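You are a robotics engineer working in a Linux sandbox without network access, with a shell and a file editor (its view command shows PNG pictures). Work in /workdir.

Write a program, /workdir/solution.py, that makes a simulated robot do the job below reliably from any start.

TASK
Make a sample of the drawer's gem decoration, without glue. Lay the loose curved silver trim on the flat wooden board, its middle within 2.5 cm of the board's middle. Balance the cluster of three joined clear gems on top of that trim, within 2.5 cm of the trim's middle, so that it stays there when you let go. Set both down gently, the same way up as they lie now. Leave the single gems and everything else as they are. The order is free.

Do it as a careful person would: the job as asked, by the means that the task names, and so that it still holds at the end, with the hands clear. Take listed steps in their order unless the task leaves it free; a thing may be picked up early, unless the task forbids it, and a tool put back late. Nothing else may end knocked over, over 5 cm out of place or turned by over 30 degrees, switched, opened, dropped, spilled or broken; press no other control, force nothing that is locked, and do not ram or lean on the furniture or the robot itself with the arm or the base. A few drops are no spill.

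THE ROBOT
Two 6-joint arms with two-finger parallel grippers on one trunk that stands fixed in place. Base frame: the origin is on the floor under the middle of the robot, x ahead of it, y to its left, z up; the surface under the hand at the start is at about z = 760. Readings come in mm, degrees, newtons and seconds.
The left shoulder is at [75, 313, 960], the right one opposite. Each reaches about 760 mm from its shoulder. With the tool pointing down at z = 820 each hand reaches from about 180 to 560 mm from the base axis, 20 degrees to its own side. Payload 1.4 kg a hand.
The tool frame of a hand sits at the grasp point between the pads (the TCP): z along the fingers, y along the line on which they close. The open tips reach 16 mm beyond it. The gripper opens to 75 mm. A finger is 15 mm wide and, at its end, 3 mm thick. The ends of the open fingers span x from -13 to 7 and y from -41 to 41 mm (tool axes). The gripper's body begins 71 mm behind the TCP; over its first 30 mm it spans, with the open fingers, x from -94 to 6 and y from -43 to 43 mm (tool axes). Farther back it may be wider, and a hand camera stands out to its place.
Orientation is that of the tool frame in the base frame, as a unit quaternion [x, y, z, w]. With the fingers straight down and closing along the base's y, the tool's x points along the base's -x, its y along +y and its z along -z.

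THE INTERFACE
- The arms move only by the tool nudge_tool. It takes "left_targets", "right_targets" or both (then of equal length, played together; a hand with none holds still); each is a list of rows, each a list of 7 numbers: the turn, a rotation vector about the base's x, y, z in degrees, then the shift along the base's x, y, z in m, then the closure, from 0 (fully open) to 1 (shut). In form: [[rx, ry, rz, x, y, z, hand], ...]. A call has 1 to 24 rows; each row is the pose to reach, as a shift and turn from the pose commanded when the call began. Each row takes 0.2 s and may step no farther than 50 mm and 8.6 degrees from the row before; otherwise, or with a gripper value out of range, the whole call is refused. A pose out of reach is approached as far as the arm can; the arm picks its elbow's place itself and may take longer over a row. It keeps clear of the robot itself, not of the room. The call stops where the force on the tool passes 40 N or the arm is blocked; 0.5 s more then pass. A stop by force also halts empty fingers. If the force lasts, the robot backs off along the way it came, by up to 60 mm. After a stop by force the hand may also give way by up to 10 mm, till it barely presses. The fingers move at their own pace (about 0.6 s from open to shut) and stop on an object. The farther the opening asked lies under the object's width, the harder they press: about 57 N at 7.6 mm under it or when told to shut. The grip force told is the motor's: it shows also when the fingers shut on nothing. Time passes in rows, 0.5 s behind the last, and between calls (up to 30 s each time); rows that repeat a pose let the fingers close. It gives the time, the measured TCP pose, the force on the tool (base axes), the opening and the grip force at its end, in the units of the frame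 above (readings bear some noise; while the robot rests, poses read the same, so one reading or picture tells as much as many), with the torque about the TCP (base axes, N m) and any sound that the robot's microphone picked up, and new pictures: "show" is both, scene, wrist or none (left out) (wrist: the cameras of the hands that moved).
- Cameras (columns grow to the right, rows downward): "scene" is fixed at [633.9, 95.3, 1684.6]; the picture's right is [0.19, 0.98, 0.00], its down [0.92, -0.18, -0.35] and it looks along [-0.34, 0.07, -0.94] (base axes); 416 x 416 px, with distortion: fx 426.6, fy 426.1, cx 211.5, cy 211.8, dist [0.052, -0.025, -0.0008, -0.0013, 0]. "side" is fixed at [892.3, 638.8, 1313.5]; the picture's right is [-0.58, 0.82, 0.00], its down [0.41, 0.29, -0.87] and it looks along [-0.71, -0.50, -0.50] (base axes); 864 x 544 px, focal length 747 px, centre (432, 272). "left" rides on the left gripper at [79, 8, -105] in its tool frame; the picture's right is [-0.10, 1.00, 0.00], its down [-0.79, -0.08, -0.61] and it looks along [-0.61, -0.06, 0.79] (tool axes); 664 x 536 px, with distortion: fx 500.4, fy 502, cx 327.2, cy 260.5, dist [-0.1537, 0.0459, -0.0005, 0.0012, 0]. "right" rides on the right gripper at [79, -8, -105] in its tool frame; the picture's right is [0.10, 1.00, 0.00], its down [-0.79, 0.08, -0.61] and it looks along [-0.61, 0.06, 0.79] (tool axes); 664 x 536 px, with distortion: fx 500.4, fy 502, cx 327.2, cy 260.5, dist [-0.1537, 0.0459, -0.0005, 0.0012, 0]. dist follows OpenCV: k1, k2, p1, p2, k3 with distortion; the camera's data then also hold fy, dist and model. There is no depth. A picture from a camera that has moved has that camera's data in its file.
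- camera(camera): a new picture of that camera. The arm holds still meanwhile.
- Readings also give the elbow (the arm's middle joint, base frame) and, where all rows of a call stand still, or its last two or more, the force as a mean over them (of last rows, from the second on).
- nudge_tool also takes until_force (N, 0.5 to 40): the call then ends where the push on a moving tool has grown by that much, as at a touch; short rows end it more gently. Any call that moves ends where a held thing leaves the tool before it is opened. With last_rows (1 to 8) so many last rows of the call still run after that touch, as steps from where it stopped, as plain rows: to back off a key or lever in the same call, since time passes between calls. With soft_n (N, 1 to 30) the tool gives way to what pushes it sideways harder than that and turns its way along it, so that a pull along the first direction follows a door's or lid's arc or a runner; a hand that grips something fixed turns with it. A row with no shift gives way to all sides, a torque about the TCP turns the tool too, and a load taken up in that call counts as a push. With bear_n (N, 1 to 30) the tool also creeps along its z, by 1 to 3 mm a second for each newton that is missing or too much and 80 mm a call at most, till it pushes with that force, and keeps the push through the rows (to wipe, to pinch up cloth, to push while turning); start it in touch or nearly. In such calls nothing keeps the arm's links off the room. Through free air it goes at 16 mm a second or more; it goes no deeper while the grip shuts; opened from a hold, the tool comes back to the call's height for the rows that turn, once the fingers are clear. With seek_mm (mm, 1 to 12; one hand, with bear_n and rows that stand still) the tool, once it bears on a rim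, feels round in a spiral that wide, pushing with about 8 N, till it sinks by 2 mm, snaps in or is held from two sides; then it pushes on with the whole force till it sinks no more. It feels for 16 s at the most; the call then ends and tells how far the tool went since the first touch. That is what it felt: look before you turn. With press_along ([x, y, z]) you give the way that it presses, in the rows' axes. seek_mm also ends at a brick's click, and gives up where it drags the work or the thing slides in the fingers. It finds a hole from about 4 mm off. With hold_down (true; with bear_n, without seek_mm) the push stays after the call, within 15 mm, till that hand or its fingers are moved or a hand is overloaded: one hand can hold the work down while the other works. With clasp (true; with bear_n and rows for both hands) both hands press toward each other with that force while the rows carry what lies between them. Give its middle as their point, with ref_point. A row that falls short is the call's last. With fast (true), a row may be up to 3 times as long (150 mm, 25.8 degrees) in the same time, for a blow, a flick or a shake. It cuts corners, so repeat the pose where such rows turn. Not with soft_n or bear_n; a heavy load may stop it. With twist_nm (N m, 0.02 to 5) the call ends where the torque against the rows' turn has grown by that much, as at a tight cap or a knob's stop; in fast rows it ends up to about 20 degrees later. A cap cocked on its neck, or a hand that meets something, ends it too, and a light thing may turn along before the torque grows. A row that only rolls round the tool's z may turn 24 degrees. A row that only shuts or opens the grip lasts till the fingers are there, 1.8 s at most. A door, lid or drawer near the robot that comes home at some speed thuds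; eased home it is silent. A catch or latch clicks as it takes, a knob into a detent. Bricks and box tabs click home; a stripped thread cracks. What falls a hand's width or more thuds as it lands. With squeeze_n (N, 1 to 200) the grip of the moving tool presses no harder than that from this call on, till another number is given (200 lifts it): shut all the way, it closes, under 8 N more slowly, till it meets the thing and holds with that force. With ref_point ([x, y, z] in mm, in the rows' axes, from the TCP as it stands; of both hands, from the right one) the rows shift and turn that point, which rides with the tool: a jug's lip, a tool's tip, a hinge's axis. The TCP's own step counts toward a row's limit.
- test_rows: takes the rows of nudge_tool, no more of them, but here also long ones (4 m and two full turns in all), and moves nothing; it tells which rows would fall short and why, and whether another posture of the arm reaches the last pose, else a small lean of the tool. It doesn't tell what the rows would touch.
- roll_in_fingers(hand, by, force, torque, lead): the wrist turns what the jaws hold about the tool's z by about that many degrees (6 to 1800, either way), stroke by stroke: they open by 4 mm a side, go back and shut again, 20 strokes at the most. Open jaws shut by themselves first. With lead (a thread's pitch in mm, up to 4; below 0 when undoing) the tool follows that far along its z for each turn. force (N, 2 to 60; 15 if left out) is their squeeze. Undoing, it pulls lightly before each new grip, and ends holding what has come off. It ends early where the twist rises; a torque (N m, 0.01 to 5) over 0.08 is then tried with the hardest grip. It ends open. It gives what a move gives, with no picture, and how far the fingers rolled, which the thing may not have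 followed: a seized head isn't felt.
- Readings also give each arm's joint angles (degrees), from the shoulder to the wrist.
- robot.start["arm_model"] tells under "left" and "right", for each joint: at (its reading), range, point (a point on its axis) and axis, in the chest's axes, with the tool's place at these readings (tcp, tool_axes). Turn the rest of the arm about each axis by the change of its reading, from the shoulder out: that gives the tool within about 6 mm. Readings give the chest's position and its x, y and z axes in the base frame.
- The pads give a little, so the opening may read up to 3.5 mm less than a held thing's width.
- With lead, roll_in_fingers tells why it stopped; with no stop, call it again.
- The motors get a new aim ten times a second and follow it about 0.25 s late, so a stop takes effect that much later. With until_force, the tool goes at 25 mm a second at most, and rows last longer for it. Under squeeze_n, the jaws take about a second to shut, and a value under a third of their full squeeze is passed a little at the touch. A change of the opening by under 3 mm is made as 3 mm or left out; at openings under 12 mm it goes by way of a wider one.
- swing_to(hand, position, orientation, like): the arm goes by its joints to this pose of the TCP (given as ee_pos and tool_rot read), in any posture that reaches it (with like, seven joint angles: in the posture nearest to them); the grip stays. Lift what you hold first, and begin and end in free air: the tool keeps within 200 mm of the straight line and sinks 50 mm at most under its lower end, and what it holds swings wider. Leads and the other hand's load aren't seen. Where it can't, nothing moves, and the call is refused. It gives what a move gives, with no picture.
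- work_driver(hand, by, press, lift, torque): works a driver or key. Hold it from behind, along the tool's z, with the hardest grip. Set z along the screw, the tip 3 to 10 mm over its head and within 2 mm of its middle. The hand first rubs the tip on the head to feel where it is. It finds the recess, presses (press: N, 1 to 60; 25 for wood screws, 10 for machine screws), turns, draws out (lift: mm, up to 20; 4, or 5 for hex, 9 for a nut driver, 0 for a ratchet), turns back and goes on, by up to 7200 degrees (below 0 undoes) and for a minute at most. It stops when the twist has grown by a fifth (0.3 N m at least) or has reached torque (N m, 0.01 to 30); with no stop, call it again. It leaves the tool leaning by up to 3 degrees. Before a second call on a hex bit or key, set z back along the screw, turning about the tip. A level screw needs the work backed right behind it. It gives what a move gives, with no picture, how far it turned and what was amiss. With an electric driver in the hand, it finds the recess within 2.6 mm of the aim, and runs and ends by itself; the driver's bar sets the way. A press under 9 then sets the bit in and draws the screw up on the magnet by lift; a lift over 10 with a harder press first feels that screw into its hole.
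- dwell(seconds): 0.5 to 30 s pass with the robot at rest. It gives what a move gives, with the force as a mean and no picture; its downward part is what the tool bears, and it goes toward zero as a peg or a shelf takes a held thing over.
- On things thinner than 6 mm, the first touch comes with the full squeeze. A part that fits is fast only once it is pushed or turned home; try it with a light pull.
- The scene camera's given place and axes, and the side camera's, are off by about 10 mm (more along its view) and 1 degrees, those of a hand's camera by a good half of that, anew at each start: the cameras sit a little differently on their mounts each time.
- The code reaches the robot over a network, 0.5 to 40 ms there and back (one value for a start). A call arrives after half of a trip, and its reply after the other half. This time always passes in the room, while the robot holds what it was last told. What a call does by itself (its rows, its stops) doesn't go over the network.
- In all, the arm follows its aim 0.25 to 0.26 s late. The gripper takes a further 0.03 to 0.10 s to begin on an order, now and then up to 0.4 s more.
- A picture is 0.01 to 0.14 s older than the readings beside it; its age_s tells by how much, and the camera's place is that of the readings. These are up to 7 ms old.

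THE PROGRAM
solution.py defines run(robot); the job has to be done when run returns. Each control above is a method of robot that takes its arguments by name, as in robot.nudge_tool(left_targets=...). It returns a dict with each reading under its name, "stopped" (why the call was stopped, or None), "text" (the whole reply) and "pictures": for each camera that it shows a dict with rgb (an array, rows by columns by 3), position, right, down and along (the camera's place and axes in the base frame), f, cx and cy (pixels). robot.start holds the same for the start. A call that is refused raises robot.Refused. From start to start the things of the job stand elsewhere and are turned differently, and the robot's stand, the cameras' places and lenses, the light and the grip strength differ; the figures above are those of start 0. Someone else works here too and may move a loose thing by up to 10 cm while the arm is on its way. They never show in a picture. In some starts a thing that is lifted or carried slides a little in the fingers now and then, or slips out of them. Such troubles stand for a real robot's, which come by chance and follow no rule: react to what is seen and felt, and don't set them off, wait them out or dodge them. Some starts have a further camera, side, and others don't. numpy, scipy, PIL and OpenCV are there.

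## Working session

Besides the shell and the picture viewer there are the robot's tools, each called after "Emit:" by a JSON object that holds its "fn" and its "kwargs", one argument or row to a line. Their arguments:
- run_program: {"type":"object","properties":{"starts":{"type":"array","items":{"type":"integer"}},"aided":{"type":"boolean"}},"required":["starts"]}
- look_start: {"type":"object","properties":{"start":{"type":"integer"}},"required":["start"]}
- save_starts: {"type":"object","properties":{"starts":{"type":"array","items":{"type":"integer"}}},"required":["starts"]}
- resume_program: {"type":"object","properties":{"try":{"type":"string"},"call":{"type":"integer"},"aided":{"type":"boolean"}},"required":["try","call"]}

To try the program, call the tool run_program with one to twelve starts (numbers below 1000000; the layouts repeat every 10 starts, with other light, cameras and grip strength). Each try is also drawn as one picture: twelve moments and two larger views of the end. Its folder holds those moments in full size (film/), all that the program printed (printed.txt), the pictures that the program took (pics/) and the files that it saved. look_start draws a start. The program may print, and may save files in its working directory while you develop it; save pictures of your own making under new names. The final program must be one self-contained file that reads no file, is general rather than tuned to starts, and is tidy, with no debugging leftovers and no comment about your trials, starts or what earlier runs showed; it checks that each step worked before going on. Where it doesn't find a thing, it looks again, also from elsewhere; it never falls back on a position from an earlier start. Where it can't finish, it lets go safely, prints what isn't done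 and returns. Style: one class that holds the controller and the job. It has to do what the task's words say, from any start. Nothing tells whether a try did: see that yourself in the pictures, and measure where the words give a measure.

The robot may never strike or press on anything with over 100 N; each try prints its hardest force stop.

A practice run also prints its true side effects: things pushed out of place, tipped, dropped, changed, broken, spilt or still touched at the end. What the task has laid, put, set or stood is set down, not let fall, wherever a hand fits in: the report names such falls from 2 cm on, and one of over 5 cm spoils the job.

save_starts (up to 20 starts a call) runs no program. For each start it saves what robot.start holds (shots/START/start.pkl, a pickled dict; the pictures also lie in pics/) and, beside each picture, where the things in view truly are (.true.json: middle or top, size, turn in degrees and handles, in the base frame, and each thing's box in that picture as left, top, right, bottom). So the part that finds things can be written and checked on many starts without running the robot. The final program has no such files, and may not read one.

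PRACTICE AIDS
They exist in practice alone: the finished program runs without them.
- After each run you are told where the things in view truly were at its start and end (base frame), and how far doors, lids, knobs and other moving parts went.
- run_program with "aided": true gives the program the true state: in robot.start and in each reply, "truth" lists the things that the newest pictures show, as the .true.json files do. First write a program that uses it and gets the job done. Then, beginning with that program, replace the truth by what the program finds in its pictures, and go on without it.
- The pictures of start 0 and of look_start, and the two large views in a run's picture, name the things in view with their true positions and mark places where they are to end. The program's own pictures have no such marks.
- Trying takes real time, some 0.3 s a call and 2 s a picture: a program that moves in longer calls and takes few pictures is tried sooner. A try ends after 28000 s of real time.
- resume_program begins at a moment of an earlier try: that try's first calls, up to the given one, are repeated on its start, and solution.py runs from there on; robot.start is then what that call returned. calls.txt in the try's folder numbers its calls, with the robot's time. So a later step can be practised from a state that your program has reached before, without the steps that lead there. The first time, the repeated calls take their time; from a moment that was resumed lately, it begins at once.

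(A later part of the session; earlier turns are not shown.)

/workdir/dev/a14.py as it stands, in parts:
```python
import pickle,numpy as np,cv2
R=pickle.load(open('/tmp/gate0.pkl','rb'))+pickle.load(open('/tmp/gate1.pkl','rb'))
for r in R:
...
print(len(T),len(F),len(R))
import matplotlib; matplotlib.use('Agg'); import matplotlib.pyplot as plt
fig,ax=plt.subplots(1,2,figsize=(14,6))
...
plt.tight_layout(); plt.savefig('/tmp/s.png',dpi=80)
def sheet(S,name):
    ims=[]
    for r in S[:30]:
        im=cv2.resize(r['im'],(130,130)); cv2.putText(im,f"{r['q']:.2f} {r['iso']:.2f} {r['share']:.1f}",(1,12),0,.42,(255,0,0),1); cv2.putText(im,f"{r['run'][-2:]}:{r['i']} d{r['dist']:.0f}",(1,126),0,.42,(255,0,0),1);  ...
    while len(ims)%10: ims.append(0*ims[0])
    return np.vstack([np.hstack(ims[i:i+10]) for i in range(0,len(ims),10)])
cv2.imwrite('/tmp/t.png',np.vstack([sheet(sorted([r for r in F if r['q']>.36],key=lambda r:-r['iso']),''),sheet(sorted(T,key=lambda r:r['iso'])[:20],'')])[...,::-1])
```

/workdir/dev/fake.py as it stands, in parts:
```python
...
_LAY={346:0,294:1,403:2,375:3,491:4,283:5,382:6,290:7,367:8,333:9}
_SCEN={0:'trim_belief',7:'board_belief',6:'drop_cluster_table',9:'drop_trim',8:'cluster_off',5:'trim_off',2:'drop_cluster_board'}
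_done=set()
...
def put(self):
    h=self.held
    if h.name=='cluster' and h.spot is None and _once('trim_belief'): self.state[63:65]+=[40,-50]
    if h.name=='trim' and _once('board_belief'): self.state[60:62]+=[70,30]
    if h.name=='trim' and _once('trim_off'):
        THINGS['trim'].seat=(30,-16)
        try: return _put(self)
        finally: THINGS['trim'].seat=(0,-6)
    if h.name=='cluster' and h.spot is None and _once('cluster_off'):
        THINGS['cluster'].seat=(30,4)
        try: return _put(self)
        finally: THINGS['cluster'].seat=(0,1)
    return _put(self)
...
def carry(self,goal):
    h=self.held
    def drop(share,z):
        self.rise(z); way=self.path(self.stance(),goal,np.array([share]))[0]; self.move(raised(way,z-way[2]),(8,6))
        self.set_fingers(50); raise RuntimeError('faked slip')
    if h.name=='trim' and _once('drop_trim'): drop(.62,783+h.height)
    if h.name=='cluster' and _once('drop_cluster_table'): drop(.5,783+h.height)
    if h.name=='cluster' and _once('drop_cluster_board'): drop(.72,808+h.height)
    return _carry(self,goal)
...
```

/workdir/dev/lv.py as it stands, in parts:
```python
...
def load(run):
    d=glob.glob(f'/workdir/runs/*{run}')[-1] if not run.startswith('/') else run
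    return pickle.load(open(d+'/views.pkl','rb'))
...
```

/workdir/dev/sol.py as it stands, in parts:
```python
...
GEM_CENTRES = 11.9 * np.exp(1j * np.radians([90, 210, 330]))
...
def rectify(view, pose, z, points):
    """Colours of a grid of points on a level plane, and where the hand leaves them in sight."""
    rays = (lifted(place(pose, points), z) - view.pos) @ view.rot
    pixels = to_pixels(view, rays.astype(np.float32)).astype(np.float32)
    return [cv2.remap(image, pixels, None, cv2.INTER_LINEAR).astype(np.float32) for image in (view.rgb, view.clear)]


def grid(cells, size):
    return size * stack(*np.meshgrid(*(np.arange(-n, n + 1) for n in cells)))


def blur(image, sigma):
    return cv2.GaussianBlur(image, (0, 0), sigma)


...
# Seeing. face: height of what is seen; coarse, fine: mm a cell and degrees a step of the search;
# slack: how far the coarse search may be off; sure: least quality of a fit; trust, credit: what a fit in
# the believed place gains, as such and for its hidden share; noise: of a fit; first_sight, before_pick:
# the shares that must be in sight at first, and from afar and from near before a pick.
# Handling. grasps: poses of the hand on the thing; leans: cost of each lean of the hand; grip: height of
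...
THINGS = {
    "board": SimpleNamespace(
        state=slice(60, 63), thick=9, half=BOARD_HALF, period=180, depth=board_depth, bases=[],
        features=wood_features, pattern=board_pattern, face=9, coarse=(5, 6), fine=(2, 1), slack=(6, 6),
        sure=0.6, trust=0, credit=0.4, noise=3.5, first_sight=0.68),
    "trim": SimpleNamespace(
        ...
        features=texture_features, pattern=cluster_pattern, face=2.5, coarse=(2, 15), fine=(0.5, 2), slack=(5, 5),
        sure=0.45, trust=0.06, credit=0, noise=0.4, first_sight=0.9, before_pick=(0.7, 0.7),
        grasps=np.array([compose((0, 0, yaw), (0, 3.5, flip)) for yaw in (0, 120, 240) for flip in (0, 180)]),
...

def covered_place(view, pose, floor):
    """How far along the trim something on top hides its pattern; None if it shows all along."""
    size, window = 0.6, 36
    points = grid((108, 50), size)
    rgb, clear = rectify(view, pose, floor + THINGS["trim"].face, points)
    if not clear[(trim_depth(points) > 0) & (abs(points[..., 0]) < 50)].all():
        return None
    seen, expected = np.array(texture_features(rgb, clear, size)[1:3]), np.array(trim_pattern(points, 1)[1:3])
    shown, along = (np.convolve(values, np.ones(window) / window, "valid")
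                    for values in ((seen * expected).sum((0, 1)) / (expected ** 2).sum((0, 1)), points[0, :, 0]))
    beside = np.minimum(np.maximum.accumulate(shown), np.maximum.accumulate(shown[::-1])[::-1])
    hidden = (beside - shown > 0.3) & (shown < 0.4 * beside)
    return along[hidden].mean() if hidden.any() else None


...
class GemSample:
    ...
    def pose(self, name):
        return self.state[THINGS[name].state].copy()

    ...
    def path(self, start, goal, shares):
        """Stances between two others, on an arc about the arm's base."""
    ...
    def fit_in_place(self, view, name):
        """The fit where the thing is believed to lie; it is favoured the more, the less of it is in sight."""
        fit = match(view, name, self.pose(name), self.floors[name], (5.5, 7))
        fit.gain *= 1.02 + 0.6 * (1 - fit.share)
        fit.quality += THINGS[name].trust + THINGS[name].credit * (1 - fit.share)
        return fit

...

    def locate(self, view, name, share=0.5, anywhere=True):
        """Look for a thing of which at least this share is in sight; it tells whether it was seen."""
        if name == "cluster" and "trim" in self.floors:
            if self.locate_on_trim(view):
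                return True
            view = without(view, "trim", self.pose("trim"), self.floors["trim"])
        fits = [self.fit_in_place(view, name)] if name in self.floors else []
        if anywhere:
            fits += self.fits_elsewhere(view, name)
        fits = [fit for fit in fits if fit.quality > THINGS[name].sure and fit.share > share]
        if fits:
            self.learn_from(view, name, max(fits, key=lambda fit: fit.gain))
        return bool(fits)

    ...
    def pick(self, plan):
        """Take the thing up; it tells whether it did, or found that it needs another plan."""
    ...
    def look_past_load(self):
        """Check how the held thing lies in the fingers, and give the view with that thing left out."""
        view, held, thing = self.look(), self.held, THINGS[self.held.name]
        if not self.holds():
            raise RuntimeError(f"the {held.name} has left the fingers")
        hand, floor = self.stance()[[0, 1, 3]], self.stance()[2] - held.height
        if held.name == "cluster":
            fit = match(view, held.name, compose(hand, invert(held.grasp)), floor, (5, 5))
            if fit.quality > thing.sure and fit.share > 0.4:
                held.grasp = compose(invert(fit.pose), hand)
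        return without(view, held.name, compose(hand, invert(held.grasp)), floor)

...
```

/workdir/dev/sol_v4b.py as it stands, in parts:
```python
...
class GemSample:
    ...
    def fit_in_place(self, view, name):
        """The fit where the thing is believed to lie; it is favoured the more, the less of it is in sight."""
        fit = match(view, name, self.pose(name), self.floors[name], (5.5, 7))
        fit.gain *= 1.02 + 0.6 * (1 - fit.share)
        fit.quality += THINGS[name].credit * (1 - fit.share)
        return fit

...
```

View /tmp/s.png

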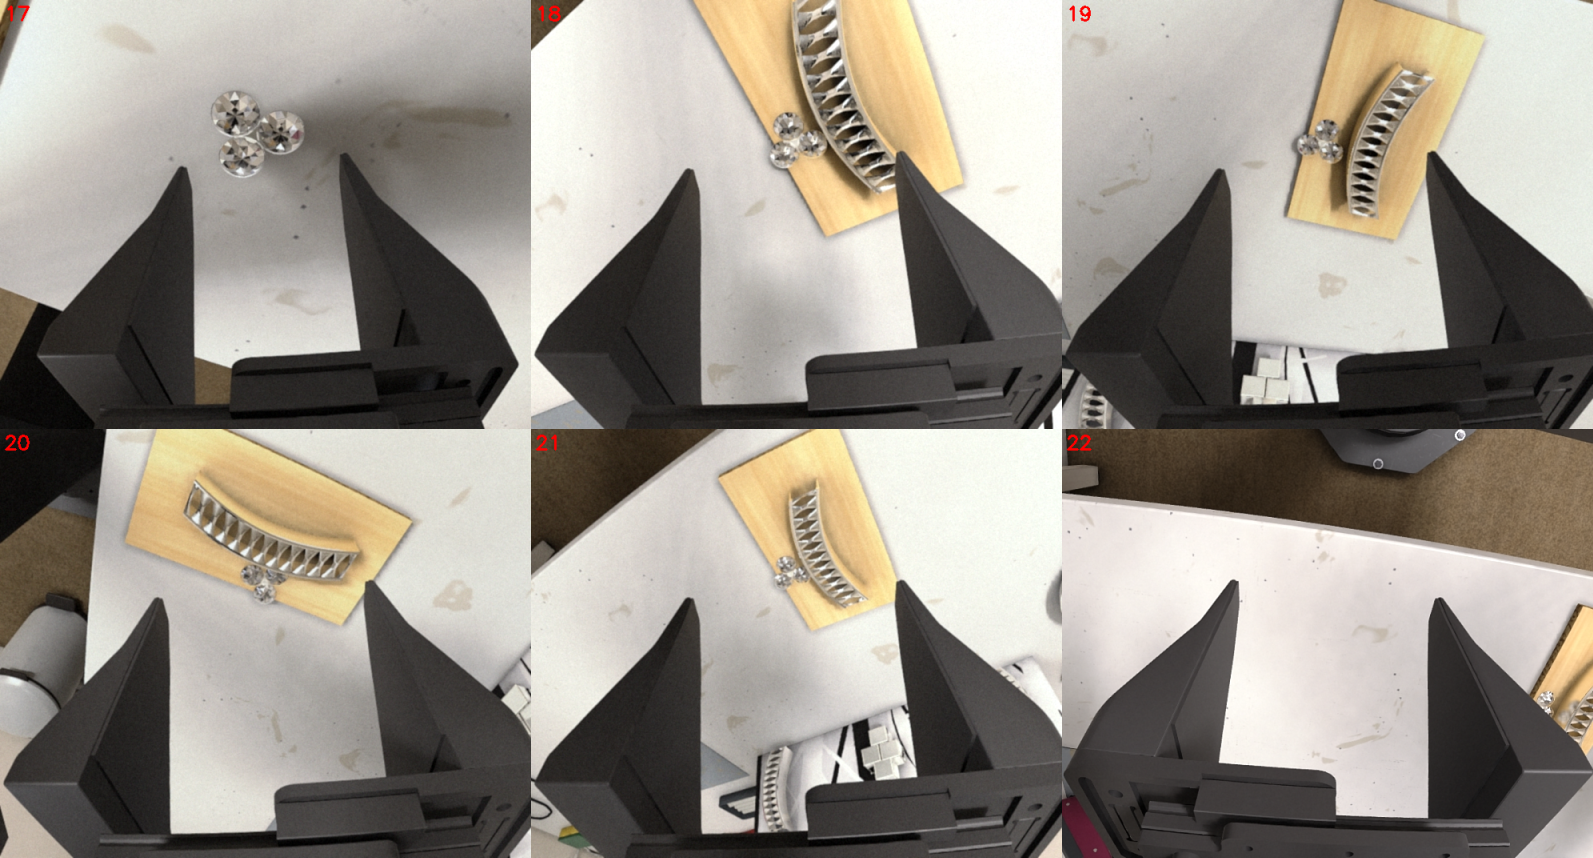

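View /tmp/t.png

```text
The path /tmp/t.png does not exist. Please provide a valid path.
```

```bash
cd /workdir && python - <<'EOF'
s=open('dev/a14.py').read()
a=s.index('import matplotlib'); b=s.index('def sheet')
s=s[:a]+'''pl=np.full((420,1300,3),255,np.uint8)
for o,k in ((0,'iso'),(650,'busy')):
    X=lambda q:int(o+40+(q-.3)*900); Y=lambda y:int(400-y*380)
    for q in np.arange(.3,.91,.1): cv2.line(pl,(X(q),0),(X(q),400),(220,)*3); cv2.putText(pl,f'{q:.1f}',(X(q)-10,415),0,.4,(0,0,0))
    for y in np.arange(0,1.01,.1): cv2.line(pl,(o+40,Y(y)),(o+620,Y(y)),(220,)*3); cv2.putText(pl,f'{y:.1f}',(o+10,Y(y)+4),0,.4,(0,0,0))
    cv2.putText(pl,k,(o+60,15),0,.5,(0,0,0))
    for S,c in((T,(0,160,0)),(F,(255,0,0))):
        for r in S: cv2.circle(pl,(X(r['q']),Y(r[k])),3,c,-1 if r['share']>.7 else 1)
'''+s[b:]
s=s.replace("np.vstack([sheet(sorted([r for r in F","np.vstack([pl,sheet(sorted([r for r in F")
open('dev/a14.py','w').write(s)
EOF
python dev/a14.py
```

```text
188 222 410
```

View /tmp/t.png

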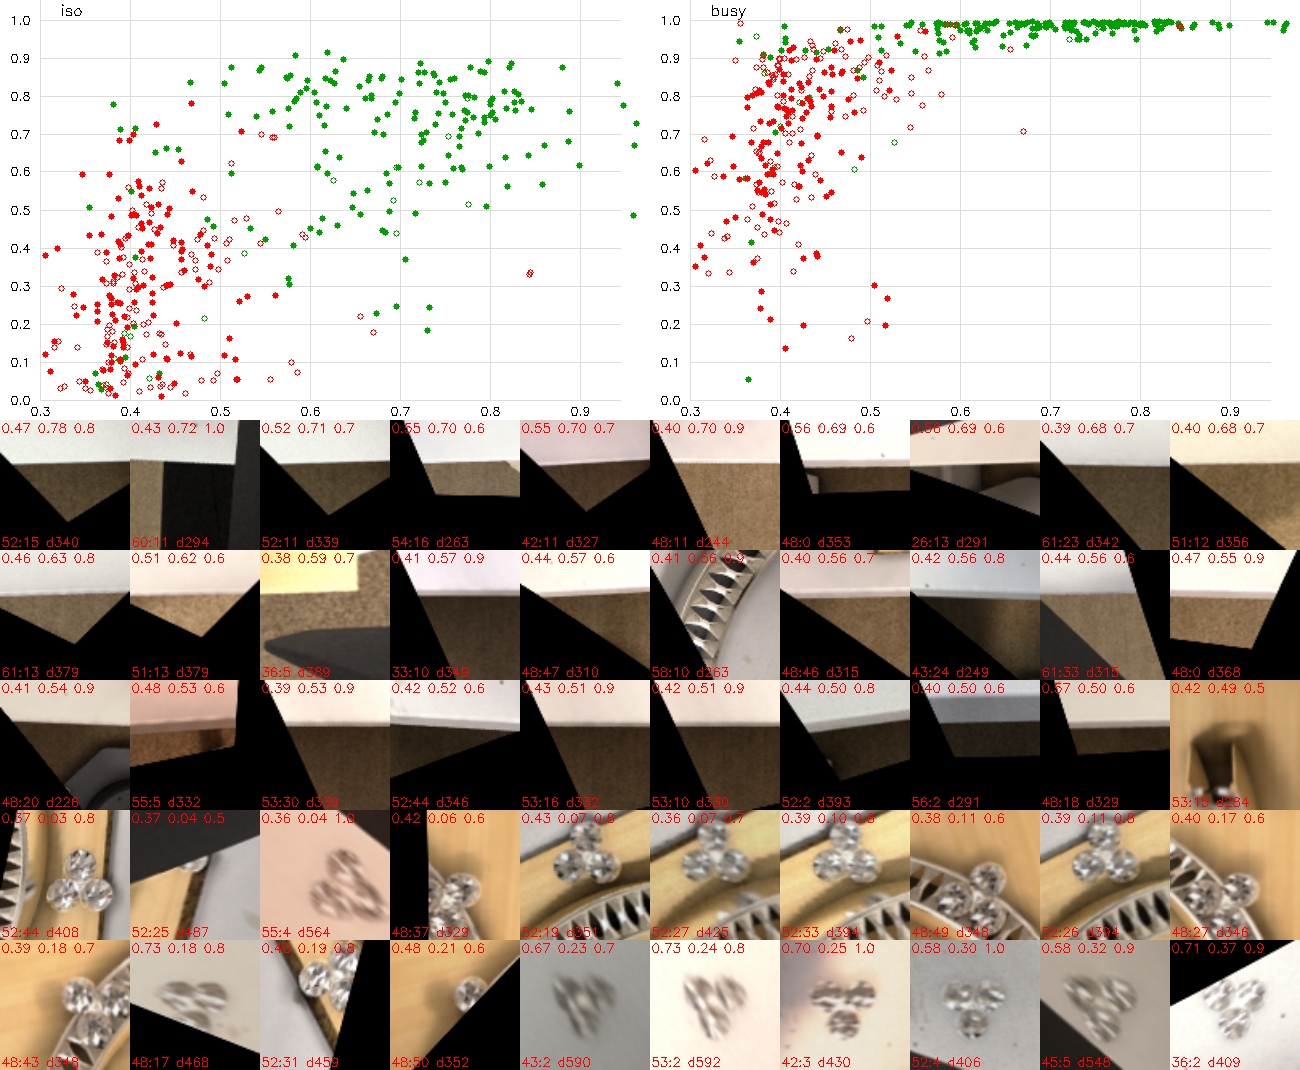

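```bash
cd /workdir && cat > dev/a15.py <<'EOF'
import pickle,numpy as np,cv2,sys
sys.path.insert(0,'dev')
from sol import *
R=pickle.load(open('/tmp/gate0.pkl','rb'))+pickle.load(open('/tmp/gate1.pkl','rb'))
P=grid((40,40),1); D=abs((P@[1,1j])[...,None]-GEM_CENTRES)
for r in R:
    im=r['im'].astype(np.float32); ok=cv2.erode((im.max(2)>0).astype(np.uint8),np.ones((5,5)))>0
    g=np.log(im.mean(2)+20); g1=blur(g,.8); band=g1-blur(g,3)
    a=[];b=[]
    for k in range(3):
        m=(D[...,k]<8)&ok
        if m.sum()>30 and r['st'][k,0]>.2: a.append(np.percentile(abs(g1[m]-np.median(g1[m])),50)); b.append(np.median(abs(band[m])))
    r['a']=min(a); r['b']=min(b)
T=[r for r in R if 0<=r['off']<35]; F=[r for r in R if r['off']>=35]
pl=np.full((420,1300,3),255,np.uint8)
for o,k in ((0,'a'),(650,'b')):
    X=lambda q:int(o+40+(q-.3)*900); Y=lambda y:int(400-y*380*6)
    for q in np.arange(.3,.91,.1): cv2.line(pl,(X(q),0),(X(q),400),(220,)*3); cv2.putText(pl,f'{q:.1f}',(X(q)-10,415),0,.4,(0,0,0))
    for y in np.arange(0,.17,.02): cv2.line(pl,(o+40,Y(y)),(o+620,Y(y)),(220,)*3); cv2.putText(pl,f'{y:.2f}',(o+5,Y(y)+4),0,.4,(0,0,0))
    cv2.putText(pl,k,(o+60,15),0,.5,(0,0,0))
    for S,c in((T,(0,160,0)),(F,(255,0,0))):
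        for r in S: cv2.circle(pl,(X(r['q']),Y(r[k])),3,c,-1 if r['share']>.7 else 1)
def sheet(S):
    ims=[]
    for r in S:
        im=cv2.resize(r['im'],(130,130)); cv2.putText(im,f"{r['q']:.2f} {r['a']:.3f} {r['share']:.1f}",(1,12),0,.42,(255,0,0),1); cv2.putText(im,f"{r['run'][-2:]}:{r['i']} d{r['dist']:.0f}",(1,126),0,.42,(255,0,0),1); ims.append(im)
    while len(ims)%10: ims.append(0*ims[0])
    return np.vstack([np.hstack(ims[i:i+10]) for i in range(0,len(ims),10)])
cv2.imwrite('/tmp/t.png',np.vstack([pl,sheet(sorted([r for r in F if r['q']>.38],key=lambda r:-r['a'])[:20]),sheet(sorted([r for r in T if r['q']>.45],key=lambda r:r['a'])[:20])])[...,::-1])
EOF
python dev/a15.py
```

```text
(no output)
```

View /tmp/t.png

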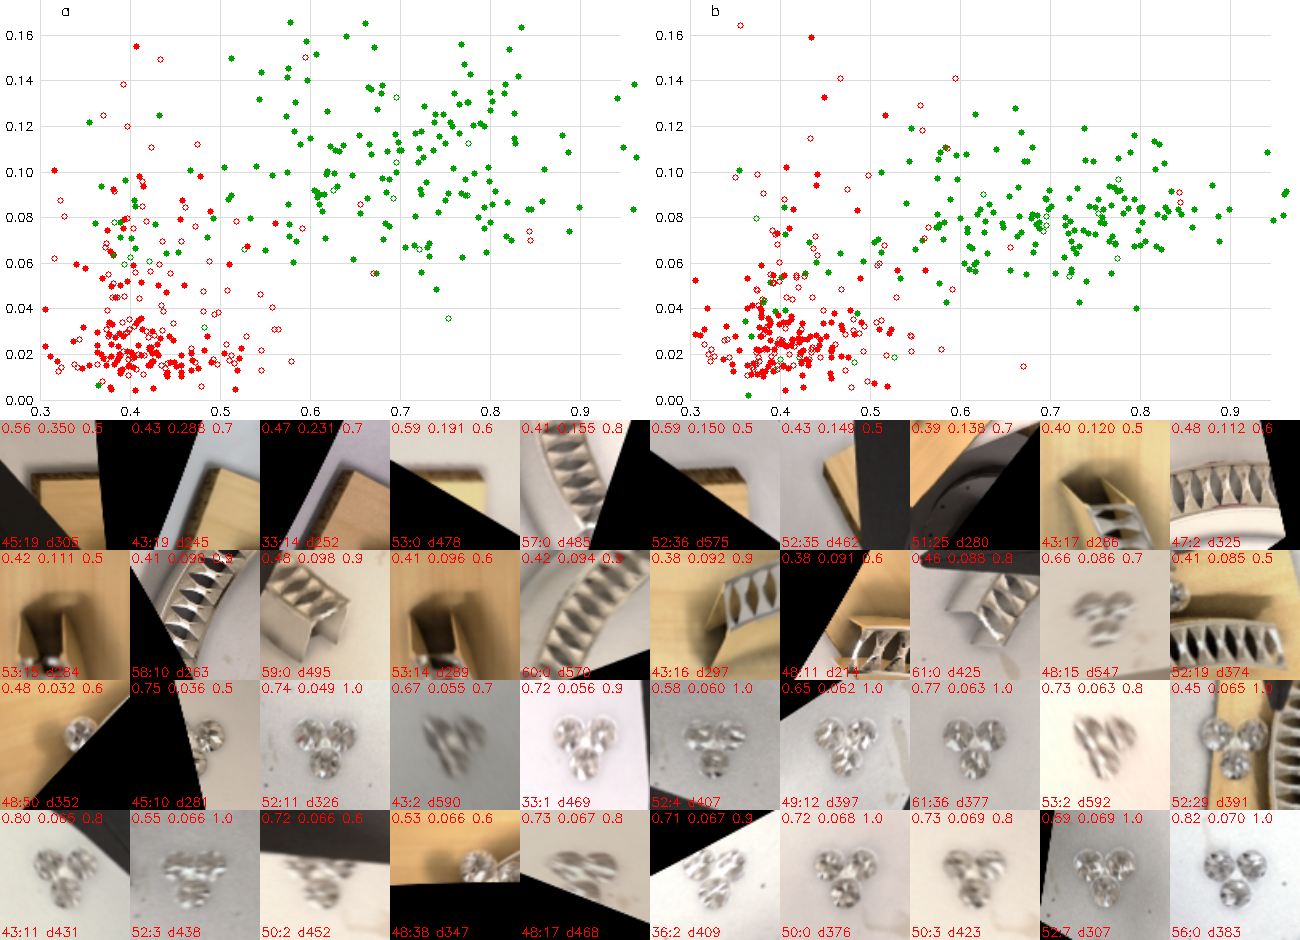

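```bash
cd /workdir && python - <<'EOF'
s=open('dev/sol.py').read()
def rep(a,b,n=1):
    global s
    assert s.count(a)==n,(s.count(a),a)
    s=s.replace(a,b)
rep("fit.quality += THINGS[name].trust + THINGS[name].credit * (1 - fit.share)","fit.quality += THINGS[name].credit * (1 - fit.share)")
rep("sure=0.45, trust=0.06","sure=0.49, trust=0.09")
rep('''        fits = [fit for fit in fits if fit.quality > THINGS[name].sure and fit.share > share]
''','''        fits = [fit for fit in fits if fit.share > share and self.convincing(view, name, fit)]
''')
rep('''    def locate(self, view, name, share=0.5''','''    def convincing(self, view, name, fit):
        """Whether a fit is good enough; less is asked of one near where the thing was believed to lie."""
        thing, nearness = THINGS[name], np.exp(-np.hypot(*(fit.pose - self.pose(name))[:2]) / 50)
        return fit.quality + thing.trust * nearness > thing.sure and (name != "cluster" or sparkles(view, fit))

    def locate(self, view, name, share=0.5''')
rep('''def covered_place(''','''def sparkles(view, fit):
    """Whether each gem in sight shows facets, which a table's edge that fits the cluster's outline does not."""
    points = grid((22, 22), 1.0)
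    rgb, clear = rectify(view, fit.pose, fit.floor + THINGS["cluster"].face, points)
    grey = blur(np.log(rgb.mean(2) + 20), 0.8)
    gems = [grey[(abs(points @ [1, 1j] - centre) < 8) & (clear > 0)] for centre in GEM_CENTRES]
    return all(np.median(abs(gem - np.median(gem))) > 0.035 for gem in gems if len(gem) > 40)


def covered_place(''')
rep('''# slack: how far the coarse search may be off; sure: least quality of a fit; trust, credit: what a fit in
# the believed place gains, as such and for its hidden share; noise: of a fit; first_sight, before_pick:
# the shares that must be in sight at first, and from afar and from near before a pick.''','''# slack: how far the coarse search may be off; sure: least quality of a fit; trust: what a fit gains near the
# believed place; credit: what it gains there for its hidden share; noise: of a fit; first_sight, before_pick:
# the shares that must be in sight at first, and from afar and from near before a pick.''')
rep("if fit.quality > thing.sure and fit.share > 0.4:","if fit.quality > thing.sure - thing.trust / 3 and fit.share > 0.4:")
open('dev/sol.py','w').write(s)
EOF
grep -h "inhand" -B1 runs/014_*/trace.txt | grep "match cluster" | sed 's/.*q=//' | sort | awk '{printf "%s; ",$0}'; echo
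cat >> dev/a15.py <<'EOF'
np.set_printoptions(precision=0,suppress=True)
print([(r['run'][-2:],r['i'],r['pose'],round(float(r['q']),2),round(float(r['share']),2),round(float(r['a']),3),round(r['off'])) for r in F if r['q']>.44 and r['share']>.7 and r['a']>.035])
print(sorted([(round(float(r['q']),2),r['run'][-2:],r['i'],round(r['dist'])) for r in T if r['q']<.56 and r['share']>.85]))
EOF
python dev/a15.py
```

```text
0.32 share=0.83; 0.35 share=0.83; 0.35 share=0.84; 0.37 share=0.84; 0.39 share=0.85; 0.40 share=0.82; 0.40 share=0.84; 0.40 share=0.84; 0.42 share=0.84; 0.42 share=0.86; 0.43 share=0.84; 0.44 share=0.85; 0.45 share=0.85; 0.49 share=0.85; 0.50 share=0.84; 0.57 share=0.84; 0.58 share=0.84; 0.58 share=0.85; 0.59 share=0.84; 0.59 share=0.84; 0.60 share=0.84; 0.62 share=0.84; 0.64 share=0.84; 0.70 share=0.83; 
[('41', 1, array([404.,  34.,  13.]), 0.44, 0.85, 0.047, 225), ('43', 8, array([516., 132., 101.]), 0.49, 0.9, 0.083, 216), ('43', 9, array([454.,  97.,  -4.]), 0.56, 0.81, 0.078, 170), ('43', 10, array([514., 130., 105.]), 0.51, 0.85, 0.059, 214), ('51', 9, array([627., -28.,  32.]), 0.46, 0.78, 0.079, 323), ('55', 4, array([ 399., -177.,   77.]), 0.53, 1.0, 0.068, 44), ('59', 0, array([470., 114., 113.]), 0.48, 0.88, 0.098, 210), ('61', 0, array([412.,  25.,  36.]), 0.46, 0.85, 0.088, 219), ('61', 1, array([404.,  32.,  11.]), 0.46, 0.84, 0.05, 223)]
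[(0.35, '52', 49, 486), (0.36, '55', 4, 564), (0.38, '52', 32, 374), (0.39, '52', 50, 399), (0.4, '52', 47, 406), (0.41, '52', 30, 391), (0.41, '59', 4, 496), (0.43, '52', 23, 410), (0.44, '52', 40, 406), (0.45, '52', 29, 391), (0.47, '52', 18, 280), (0.49, '49', 4, 485), (0.51, '50', 11, 238), (0.51, '52', 21, 422), (0.51, '52', 46, 405), (0.51, '55', 19, 163), (0.53, '52', 3, 440), (0.54, '45', 20, 163), (0.54, '60', 11, 228), (0.55, '43', 23, 155), (0.55, '52', 3, 438), (0.56, '54', 21, 273)]
```

```bash
cd /workdir && sed -i 's/thing.sure - thing.trust \/ 3 and/thing.sure and/; s/noise=0.4, first_sight=0.9,/noise=0.4, first_sight=0.95,/' dev/sol.py && python - <<'EOF'
s=open('dev/fake.py').read()
s=s.replace("_SCEN={0:'trim_belief',7:'board_belief',6:'drop_cluster_table',9:'drop_trim',8:'cluster_off',5:'trim_off',2:'drop_cluster_board'}",
"_SCEN={0:'cluster_off',7:'drop_cluster_board',6:'drop_cluster_board',9:'cluster_off',8:'cluster_off',5:'drop_cluster_board',2:'drop_cluster_board'}")
s=s.replace("THINGS['cluster'].seat=(30,4)","THINGS['cluster'].seat=(-30 if _T['lay']==8 else 30,4)")
s=s.replace("drop(.72,808+h.height)","drop({2:.72,7:.8,6:.66,5:.86}[_T['lay']],808+h.height)")
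open('dev/fake.py','w').write(s)
EOF
cat dev/sol.py dev/debug.py dev/fake.py > solution.py && python -c "import solution" && rm -f trace.txt
```

```text
(no output)
```

Emit:
{"fn": "run_program", "kwargs": {
  "starts": [62,65,66,67,68,69,70],
  "aided": true
}}

```text
start 62: the program ran to its end; ended at 283 s after 108 calls; force stops 0; side effects: none; picture: runs/016_start62/film.png
truly, at the start (base frame, mm): silver trim middle [503.0, -60.0, 772.0], turned -90.0 degrees; trial board middle [403.0, 164.0, 764.0], turned -6.0 degrees; gem cluster middle [437.0, 3.0, 763.0], turned -83.0 degrees; glue gun switch middle [655.0, -302.0, 887.0], slid to 0.0 (shut 0.0, open 10.0); glue stick middle [655.0, -352.0, 893.0], turned -90.0 degrees; hot glue gun middle [655.0, -328.0, 832.0], turned 90.0 degrees
truly, at the end (base frame, mm): silver trim middle [414.0, 169.0, 781.0], turned -89.0 degrees; trial board middle [407.0, 168.0, 764.0], turned -3.0 degrees; gem cluster middle [408.0, 161.0, 796.0], turned -49.0 degrees; hot glue gun cord middle [496.0, -669.0, 771.0]; hot glue gun plug middle [360.0, -838.0, 930.0], turned 180.0 degrees; glue stick middle [655.0, -352.0, 893.0], turned -90.0 degrees
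truly, parts that move: glue gun switch slides from 0 (shut) to 10 (open) mm: 0 at the start, 0 to 0 on the way, 0 at the end; glue gun trigger slides from 0 (shut) to 14 (open) mm: -0 at the start, -0 to -0 on the way, -0 at the end
FAKE drop_cluster_board
Trouble: faked slip; looking again.
Trouble: stopped in row 11 (left hand): the held thing left the tool; the commanded pose is now the measured one; looking again.
Done: the trim lies on the board.
Done: the cluster lies on the trim.

start 65: the program ran to its end; ended at 525 s after 181 calls; force stops 0; side effects: none; picture: runs/016_start65/film.png
truly, at the start (base frame, mm): silver trim middle [451.0, 78.0, 772.0], turned -90.0 degrees; trial board middle [283.0, 131.0, 764.0], turned 78.0 degrees; gem cluster middle [373.0, -145.0, 763.0], turned 18.0 degrees; clear gem middle [528.0, 413.0, 767.0], turned -137.0 degrees; clear gem middle [549.0, 397.0, 767.0], turned -8.0 degrees; clear gem middle [536.0, 438.0, 767.0], turned 154.0 degrees; clear gem middle [557.0, 421.0, 767.0], turned -133.0 degrees; white dish middle [555.0, 425.0, 773.0], turned -90.0 degrees; glue gun switch middle [605.0, -302.0, 887.0], slid to 0.0 (shut 0.0, open 10.0); clear gem middle [564.0, 443.0, 767.0], turned -67.0 degrees; clear gem middle [585.0, 427.0, 767.0], turned -128.0 degrees
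truly, at the end (base frame, mm): silver trim middle [283.0, 131.0, 781.0], turned 166.0 degrees; trial board middle [283.0, 131.0, 764.0], turned 78.0 degrees; gem cluster middle [275.0, 131.0, 796.0], turned -41.0 degrees; hot glue gun cord middle [446.0, -669.0, 771.0]; glue stick middle [605.0, -352.0, 893.0], turned -90.0 degrees; glue gun switch middle [605.0, -302.0, 887.0], slid to 0.0 (shut 0.0, open 10.0); hot glue gun middle [605.0, -328.0, 832.0], turned 90.0 degrees; glue gun trigger middle [605.0, -330.0, 808.0], slid to -0.0 (shut 0.0, open 14.0); clear gem middle [528.0, 413.0, 767.0], turned -137.0 degrees; clear gem middle [549.0, 397.0, 767.0], turned -8.0 degrees
truly, parts that move: glue gun switch slides from 0 (shut) to 10 (open) mm: 0 at the start, 0 to 0 on the way, 0 at the end; glue gun trigger slides from 0 (shut) to 14 (open) mm: -0 at the start, -0 to -0 on the way, -0 at the end
FAKE drop_cluster_board
Trouble: faked slip; looking again.
Done: the trim lies on the board.
Done: the cluster lies on the trim.

start 66: the program ran to its end; ended at 755 s after 233 calls; force stops 0; side effects: gem cluster tipped; picture: runs/016_start66/film.png
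truly, at the start (base frame, mm): silver trim middle [520.0, -49.0, 772.0], turned -90.0 degrees; trial board middle [382.0, 122.0, 764.0], turned 105.0 degrees; gem cluster middle [421.0, -100.0, 763.0], turned -175.0 degrees; clear gem middle [628.0, 363.0, 767.0], turned -137.0 degrees; clear gem middle [649.0, 347.0, 767.0], turned -8.0 degrees; clear gem middle [636.0, 388.0, 767.0], turned 154.0 degrees; glue gun switch middle [705.0, -352.0, 887.0], slid to 0.0 (shut 0.0, open 10.0); white dish middle [655.0, 375.0, 773.0], turned -90.0 degrees; clear gem middle [657.0, 371.0, 767.0], turned -133.0 degrees; clear gem middle [664.0, 393.0, 767.0], turned -67.0 degrees; hot glue gun middle [705.0, -378.0, 832.0], turned 90.0 degrees; glue stick middle [705.0, -402.0, 893.0], turned -90.0 degrees; clear gem middle [685.0, 377.0, 767.0], turned -128.0 degrees; glue gun trigger middle [705.0, -380.0, 808.0], slid to -0.0 (shut 0.0, open 14.0); silicone mat middle [705.0, -350.0, 761.0], turned -90.0 degrees
truly, at the end (base frame, mm): silver trim middle [381.0, 117.0, 781.0], turned 11.0 degrees; trial board middle [382.0, 122.0, 764.0], turned 105.0 degrees; gem cluster middle [391.0, -9.0, 763.0], turned -171.0 degrees
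truly, parts that move: glue gun switch slides from 0 (shut) to 10 (open) mm: 0 at the start, 0 to 0 on the way, 0 at the end; glue gun trigger slides from 0 (shut) to 14 (open) mm: -0 at the start, -0 to -0 on the way, -0 at the end
Trouble: the cluster is not where it was seen; looking again.
FAKE drop_cluster_board
Trouble: faked slip; looking again.
Giving up: not found: cluster.
Done: the trim lies on the board.
Not done: the cluster has not been seen in its place on the trim.

start 67: the program ran to its end; ended at 539 s after 157 calls; force stops 0; side effects: none; picture: runs/016_start67/film.png
truly, at the start (base frame, mm): silver trim middle [436.0, 126.0, 772.0], turned -90.0 degrees; trial board middle [290.0, 100.0, 764.0], turned -90.0 degrees; gem cluster middle [269.0, -46.0, 763.0], turned 2.0 degrees; clear gem middle [528.0, 413.0, 767.0], turned -137.0 degrees; clear gem middle [536.0, 438.0, 767.0], turned 154.0 degrees; white dish middle [555.0, 425.0, 773.0], turned -90.0 degrees; glue gun switch middle [605.0, -302.0, 887.0], slid to 0.0 (shut 0.0, open 10.0); black gem middle [532.0, 555.0, 767.0], turned 67.0 degrees
truly, at the end (base frame, mm): silver trim middle [290.0, 103.0, 781.0], turned 174.0 degrees; trial board middle [290.0, 100.0, 764.0], turned -90.0 degrees; gem cluster middle [284.0, 67.0, 796.0], turned -30.0 degrees; hot glue gun cord middle [446.0, -669.0, 771.0]; glue stick middle [605.0, -352.0, 893.0], turned -90.0 degrees; glue gun switch middle [605.0, -302.0, 887.0], slid to 0.0 (shut 0.0, open 10.0); hot glue gun middle [605.0, -328.0, 832.0], turned 90.0 degrees; glue gun trigger middle [605.0, -330.0, 808.0], slid to -0.0 (shut 0.0, open 14.0); clear gem middle [528.0, 413.0, 767.0], turned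 -137.0 degrees; clear gem middle [549.0, 397.0, 767.0], turned -8.0 degrees
truly, parts that move: glue gun switch slides from 0 (shut) to 10 (open) mm: 0 at the start, 0 to 0 on the way, 0 at the end; glue gun trigger slides from 0 (shut) to 14 (open) mm: -0 at the start, -0 to -0 on the way, -0 at the end
FAKE drop_cluster_board
Trouble: faked slip; looking again.
Trouble: the cluster is not where it was seen; looking again.
Trouble: the cluster is not where it was seen; looking again.
Trouble: the cluster is not where it was seen; looking again.
Trouble: the cluster is not where it was seen; looking again.
Trouble: the cluster is not where it was seen; looking again.
Trouble: the cluster is not where it was seen; looking again.
Trouble: the cluster is not where it was seen; looking again.
Trouble: the cluster is not where it was seen; looking again.
Trouble: the cluster is not where it was seen; looking again.
Trouble: the cluster is not where it was seen; looking again.
Trouble: the cluster is not where it was seen; looking again.
Trouble: the cluster is not where it was seen; looking again.
Trouble: the cluster is not where it was seen; looking again.
Trouble: the cluster is not where it was seen; looking again.
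Trouble: the cluster is not where it was seen; looking again.
Trouble: the cluster is not where it was seen; looking again.
Trouble: the cluster is not where it was seen; looking again.
Trouble: the cluster is not where it was seen; looking again.
Trouble: the cluster is not where it was seen; looking again.
Trouble: the cluster is not where it was seen; looking again.
Trouble: the cluster is not where it was seen; looking again.
Done: the trim lies on the board.
Not done: the cluster has not been seen in its place on the trim.

start 68: the program ran to its end; ended at 751 s after 258 calls; force stops 0; side effects: none; picture: runs/016_start68/film.png
truly, at the start (base frame, mm): silver trim middle [497.0, -34.0, 772.0], turned -90.0 degrees; trial board middle [367.0, 131.0, 764.0], turned -91.0 degrees; gem cluster middle [308.0, -173.0, 763.0], turned -98.0 degrees; glue gun switch middle [655.0, -302.0, 887.0], slid to 0.0 (shut 0.0, open 10.0); hot glue gun middle [655.0, -328.0, 832.0], turned 90.0 degrees; glue gun trigger middle [655.0, -330.0, 808.0], slid to -0.0 (shut 0.0, open 14.0); silicone mat middle [655.0, -300.0, 761.0], turned -90.0 degrees; clear gem middle [578.0, 413.0, 767.0], turned -137.0 degrees; clear gem middle [599.0, 397.0, 767.0], turned -8.0 degrees
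truly, at the end (base frame, mm): silver trim middle [366.0, 131.0, 781.0], turned -18.0 degrees; trial board middle [367.0, 131.0, 764.0], turned -91.0 degrees; gem cluster middle [363.0, 98.0, 796.0], turned 55.0 degrees; hot glue gun cord middle [496.0, -669.0, 771.0]; glue gun switch middle [655.0, -302.0, 887.0], slid to 0.0 (shut 0.0, open 10.0)
truly, parts that move: glue gun switch slides from 0 (shut) to 10 (open) mm: 0 at the start, 0 to 0 on the way, 0 at the end; glue gun trigger slides from 0 (shut) to 14 (open) mm: -0 at the start, -0 to -0 on the way, -0 at the end
FAKE cluster_off
Trouble: the cluster is not where it was seen; looking again.
Trouble: the cluster is not where it was seen; looking again.
Trouble: the cluster is not where it was seen; looking again.
Trouble: the cluster is not where it was seen; looking again.
Trouble: the cluster is not where it was seen; looking again.
Trouble: the cluster is not where it was seen; looking again.
Trouble: the cluster is not where it was seen; looking again.
Trouble: the cluster is not where it was seen; looking again.
Trouble: the cluster is not where it was seen; looking again.
Trouble: the cluster is not where it was seen; looking again.
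Trouble: the cluster is not where it was seen; looking again.
Trouble: the cluster is not where it was seen; looking again.
Trouble: the cluster is not where it was seen; looking again.
Trouble: the cluster is not where it was seen; looking again.
Trouble: the cluster is not where it was seen; looking again.
Trouble: the cluster is not where it was seen; looking again.
Trouble: the cluster is not where it was seen; looking again.
Trouble: the cluster is not where it was seen; looking again.
Trouble: the cluster is not where it was seen; looking again.
Done: the trim lies on the board.
Not done: the cluster has not been seen in its place on the trim.

start 69: the program ran to its end; ended at 504 s after 179 calls; force stops 0; side effects: none; picture: runs/016_start69/film.png
truly, at the start (base frame, mm): silver trim middle [519.0, 124.0, 772.0], turned -90.0 degrees; trial board middle [333.0, 70.0, 764.0], turned 81.0 degrees; gem cluster middle [471.0, -94.0, 763.0], turned 100.0 degrees; clear gem middle [578.0, 413.0, 767.0], turned -137.0 degrees; clear gem middle [599.0, 397.0, 767.0], turned -8.0 degrees; clear gem middle [586.0, 438.0, 767.0], turned 155.0 degrees; white dish middle [605.0, 425.0, 773.0], turned -90.0 degrees; glue gun switch middle [655.0, -302.0, 887.0], slid to 0.0 (shut 0.0, open 10.0); clear gem middle [607.0, 421.0, 767.0], turned -133.0 degrees; clear gem middle [614.0, 443.0, 767.0], turned -67.0 degrees; clear gem middle [635.0, 427.0, 767.0], turned -128.0 degrees; hot glue gun middle [655.0, -328.0, 832.0], turned 90.0 degrees; glue gun trigger middle [655.0, -330.0, 808.0], slid to -0.0 (shut 0.0, open 14.0); silicone mat middle [655.0, -300.0, 761.0], turned -90.0 degrees
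truly, at the end (base frame, mm): silver trim middle [328.0, 72.0, 781.0], turned 170.0 degrees; trial board middle [333.0, 70.0, 764.0], turned 81.0 degrees; gem cluster middle [323.0, 73.0, 796.0], turned 33.0 degrees; clear gem middle [578.0, 413.0, 767.0], turned -137.0 degrees; clear gem middle [586.0, 438.0, 767.0], turned 155.0 degrees; clear gem middle [599.0, 397.0, 767.0], turned -8.0 degrees; white dish middle [605.0, 425.0, 773.0], turned -90.0 degrees; glue gun switch middle [655.0, -302.0, 887.0], slid to 0.0 (shut 0.0, open 10.0); black gem middle [582.0, 555.0, 767.0], turned 67.0 degrees; clear gem middle [607.0, 421.0, 767.0], turned -133.0 degrees; clear gem middle [614.0, 443.0, 767.0], turned -67.0 degrees; orange gem middle [580.0, 592.0, 767.0], turned 91.0 degrees; orange gem middle [609.0, 559.0, 767.0], turned -83.0 degrees; blue dish middle [605.0, 575.0, 773.0], turned -90.0 degrees; black gem middle [602.0, 581.0, 767.0], turned -136.0 degrees
truly, parts that move: glue gun switch slides from 0 (shut) to 10 (open) mm: 0 at the start, 0 to 0 on the way, 0 at the end; glue gun trigger slides from 0 (shut) to 14 (open) mm: -0 at the start, -0 to -0 on the way, -0 at the end
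FAKE cluster_off
Done: the trim lies on the board.
Done: the cluster lies on the trim.

start 70: the program ran to its end; ended at 308 s after 129 calls; force stops 0; side effects: none; picture: runs/016_start70/film.png
truly, at the start (base frame, mm): silver trim middle [518.0, 146.0, 772.0], turned -90.0 degrees; trial board middle [346.0, 73.0, 764.0], turned -102.0 degrees; gem cluster middle [385.0, -109.0, 763.0], turned 135.0 degrees; glue gun switch middle [655.0, -302.0, 887.0], slid to 0.0 (shut 0.0, open 10.0); hot glue gun middle [655.0, -328.0, 832.0], turned 90.0 degrees; glue stick middle [655.0, -352.0, 893.0], turned -90.0 degrees; silicone mat middle [655.0, -300.0, 761.0], turned -90.0 degrees
truly, at the end (base frame, mm): silver trim middle [344.0, 72.0, 781.0], turned -15.0 degrees; trial board middle [346.0, 73.0, 764.0], turned -102.0 degrees; gem cluster middle [350.0, 70.0, 796.0], turned -107.0 degrees; hot glue gun cord middle [496.0, -669.0, 771.0]; glue stick middle [655.0, -352.0, 893.0], turned -90.0 degrees
truly, parts that move: glue gun switch slides from 0 (shut) to 10 (open) mm: 0 at the start, 0 to 0 on the way, 0 at the end
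FAKE cluster_off
Done: the trim lies on the board.
Done: the cluster lies on the trim.
```

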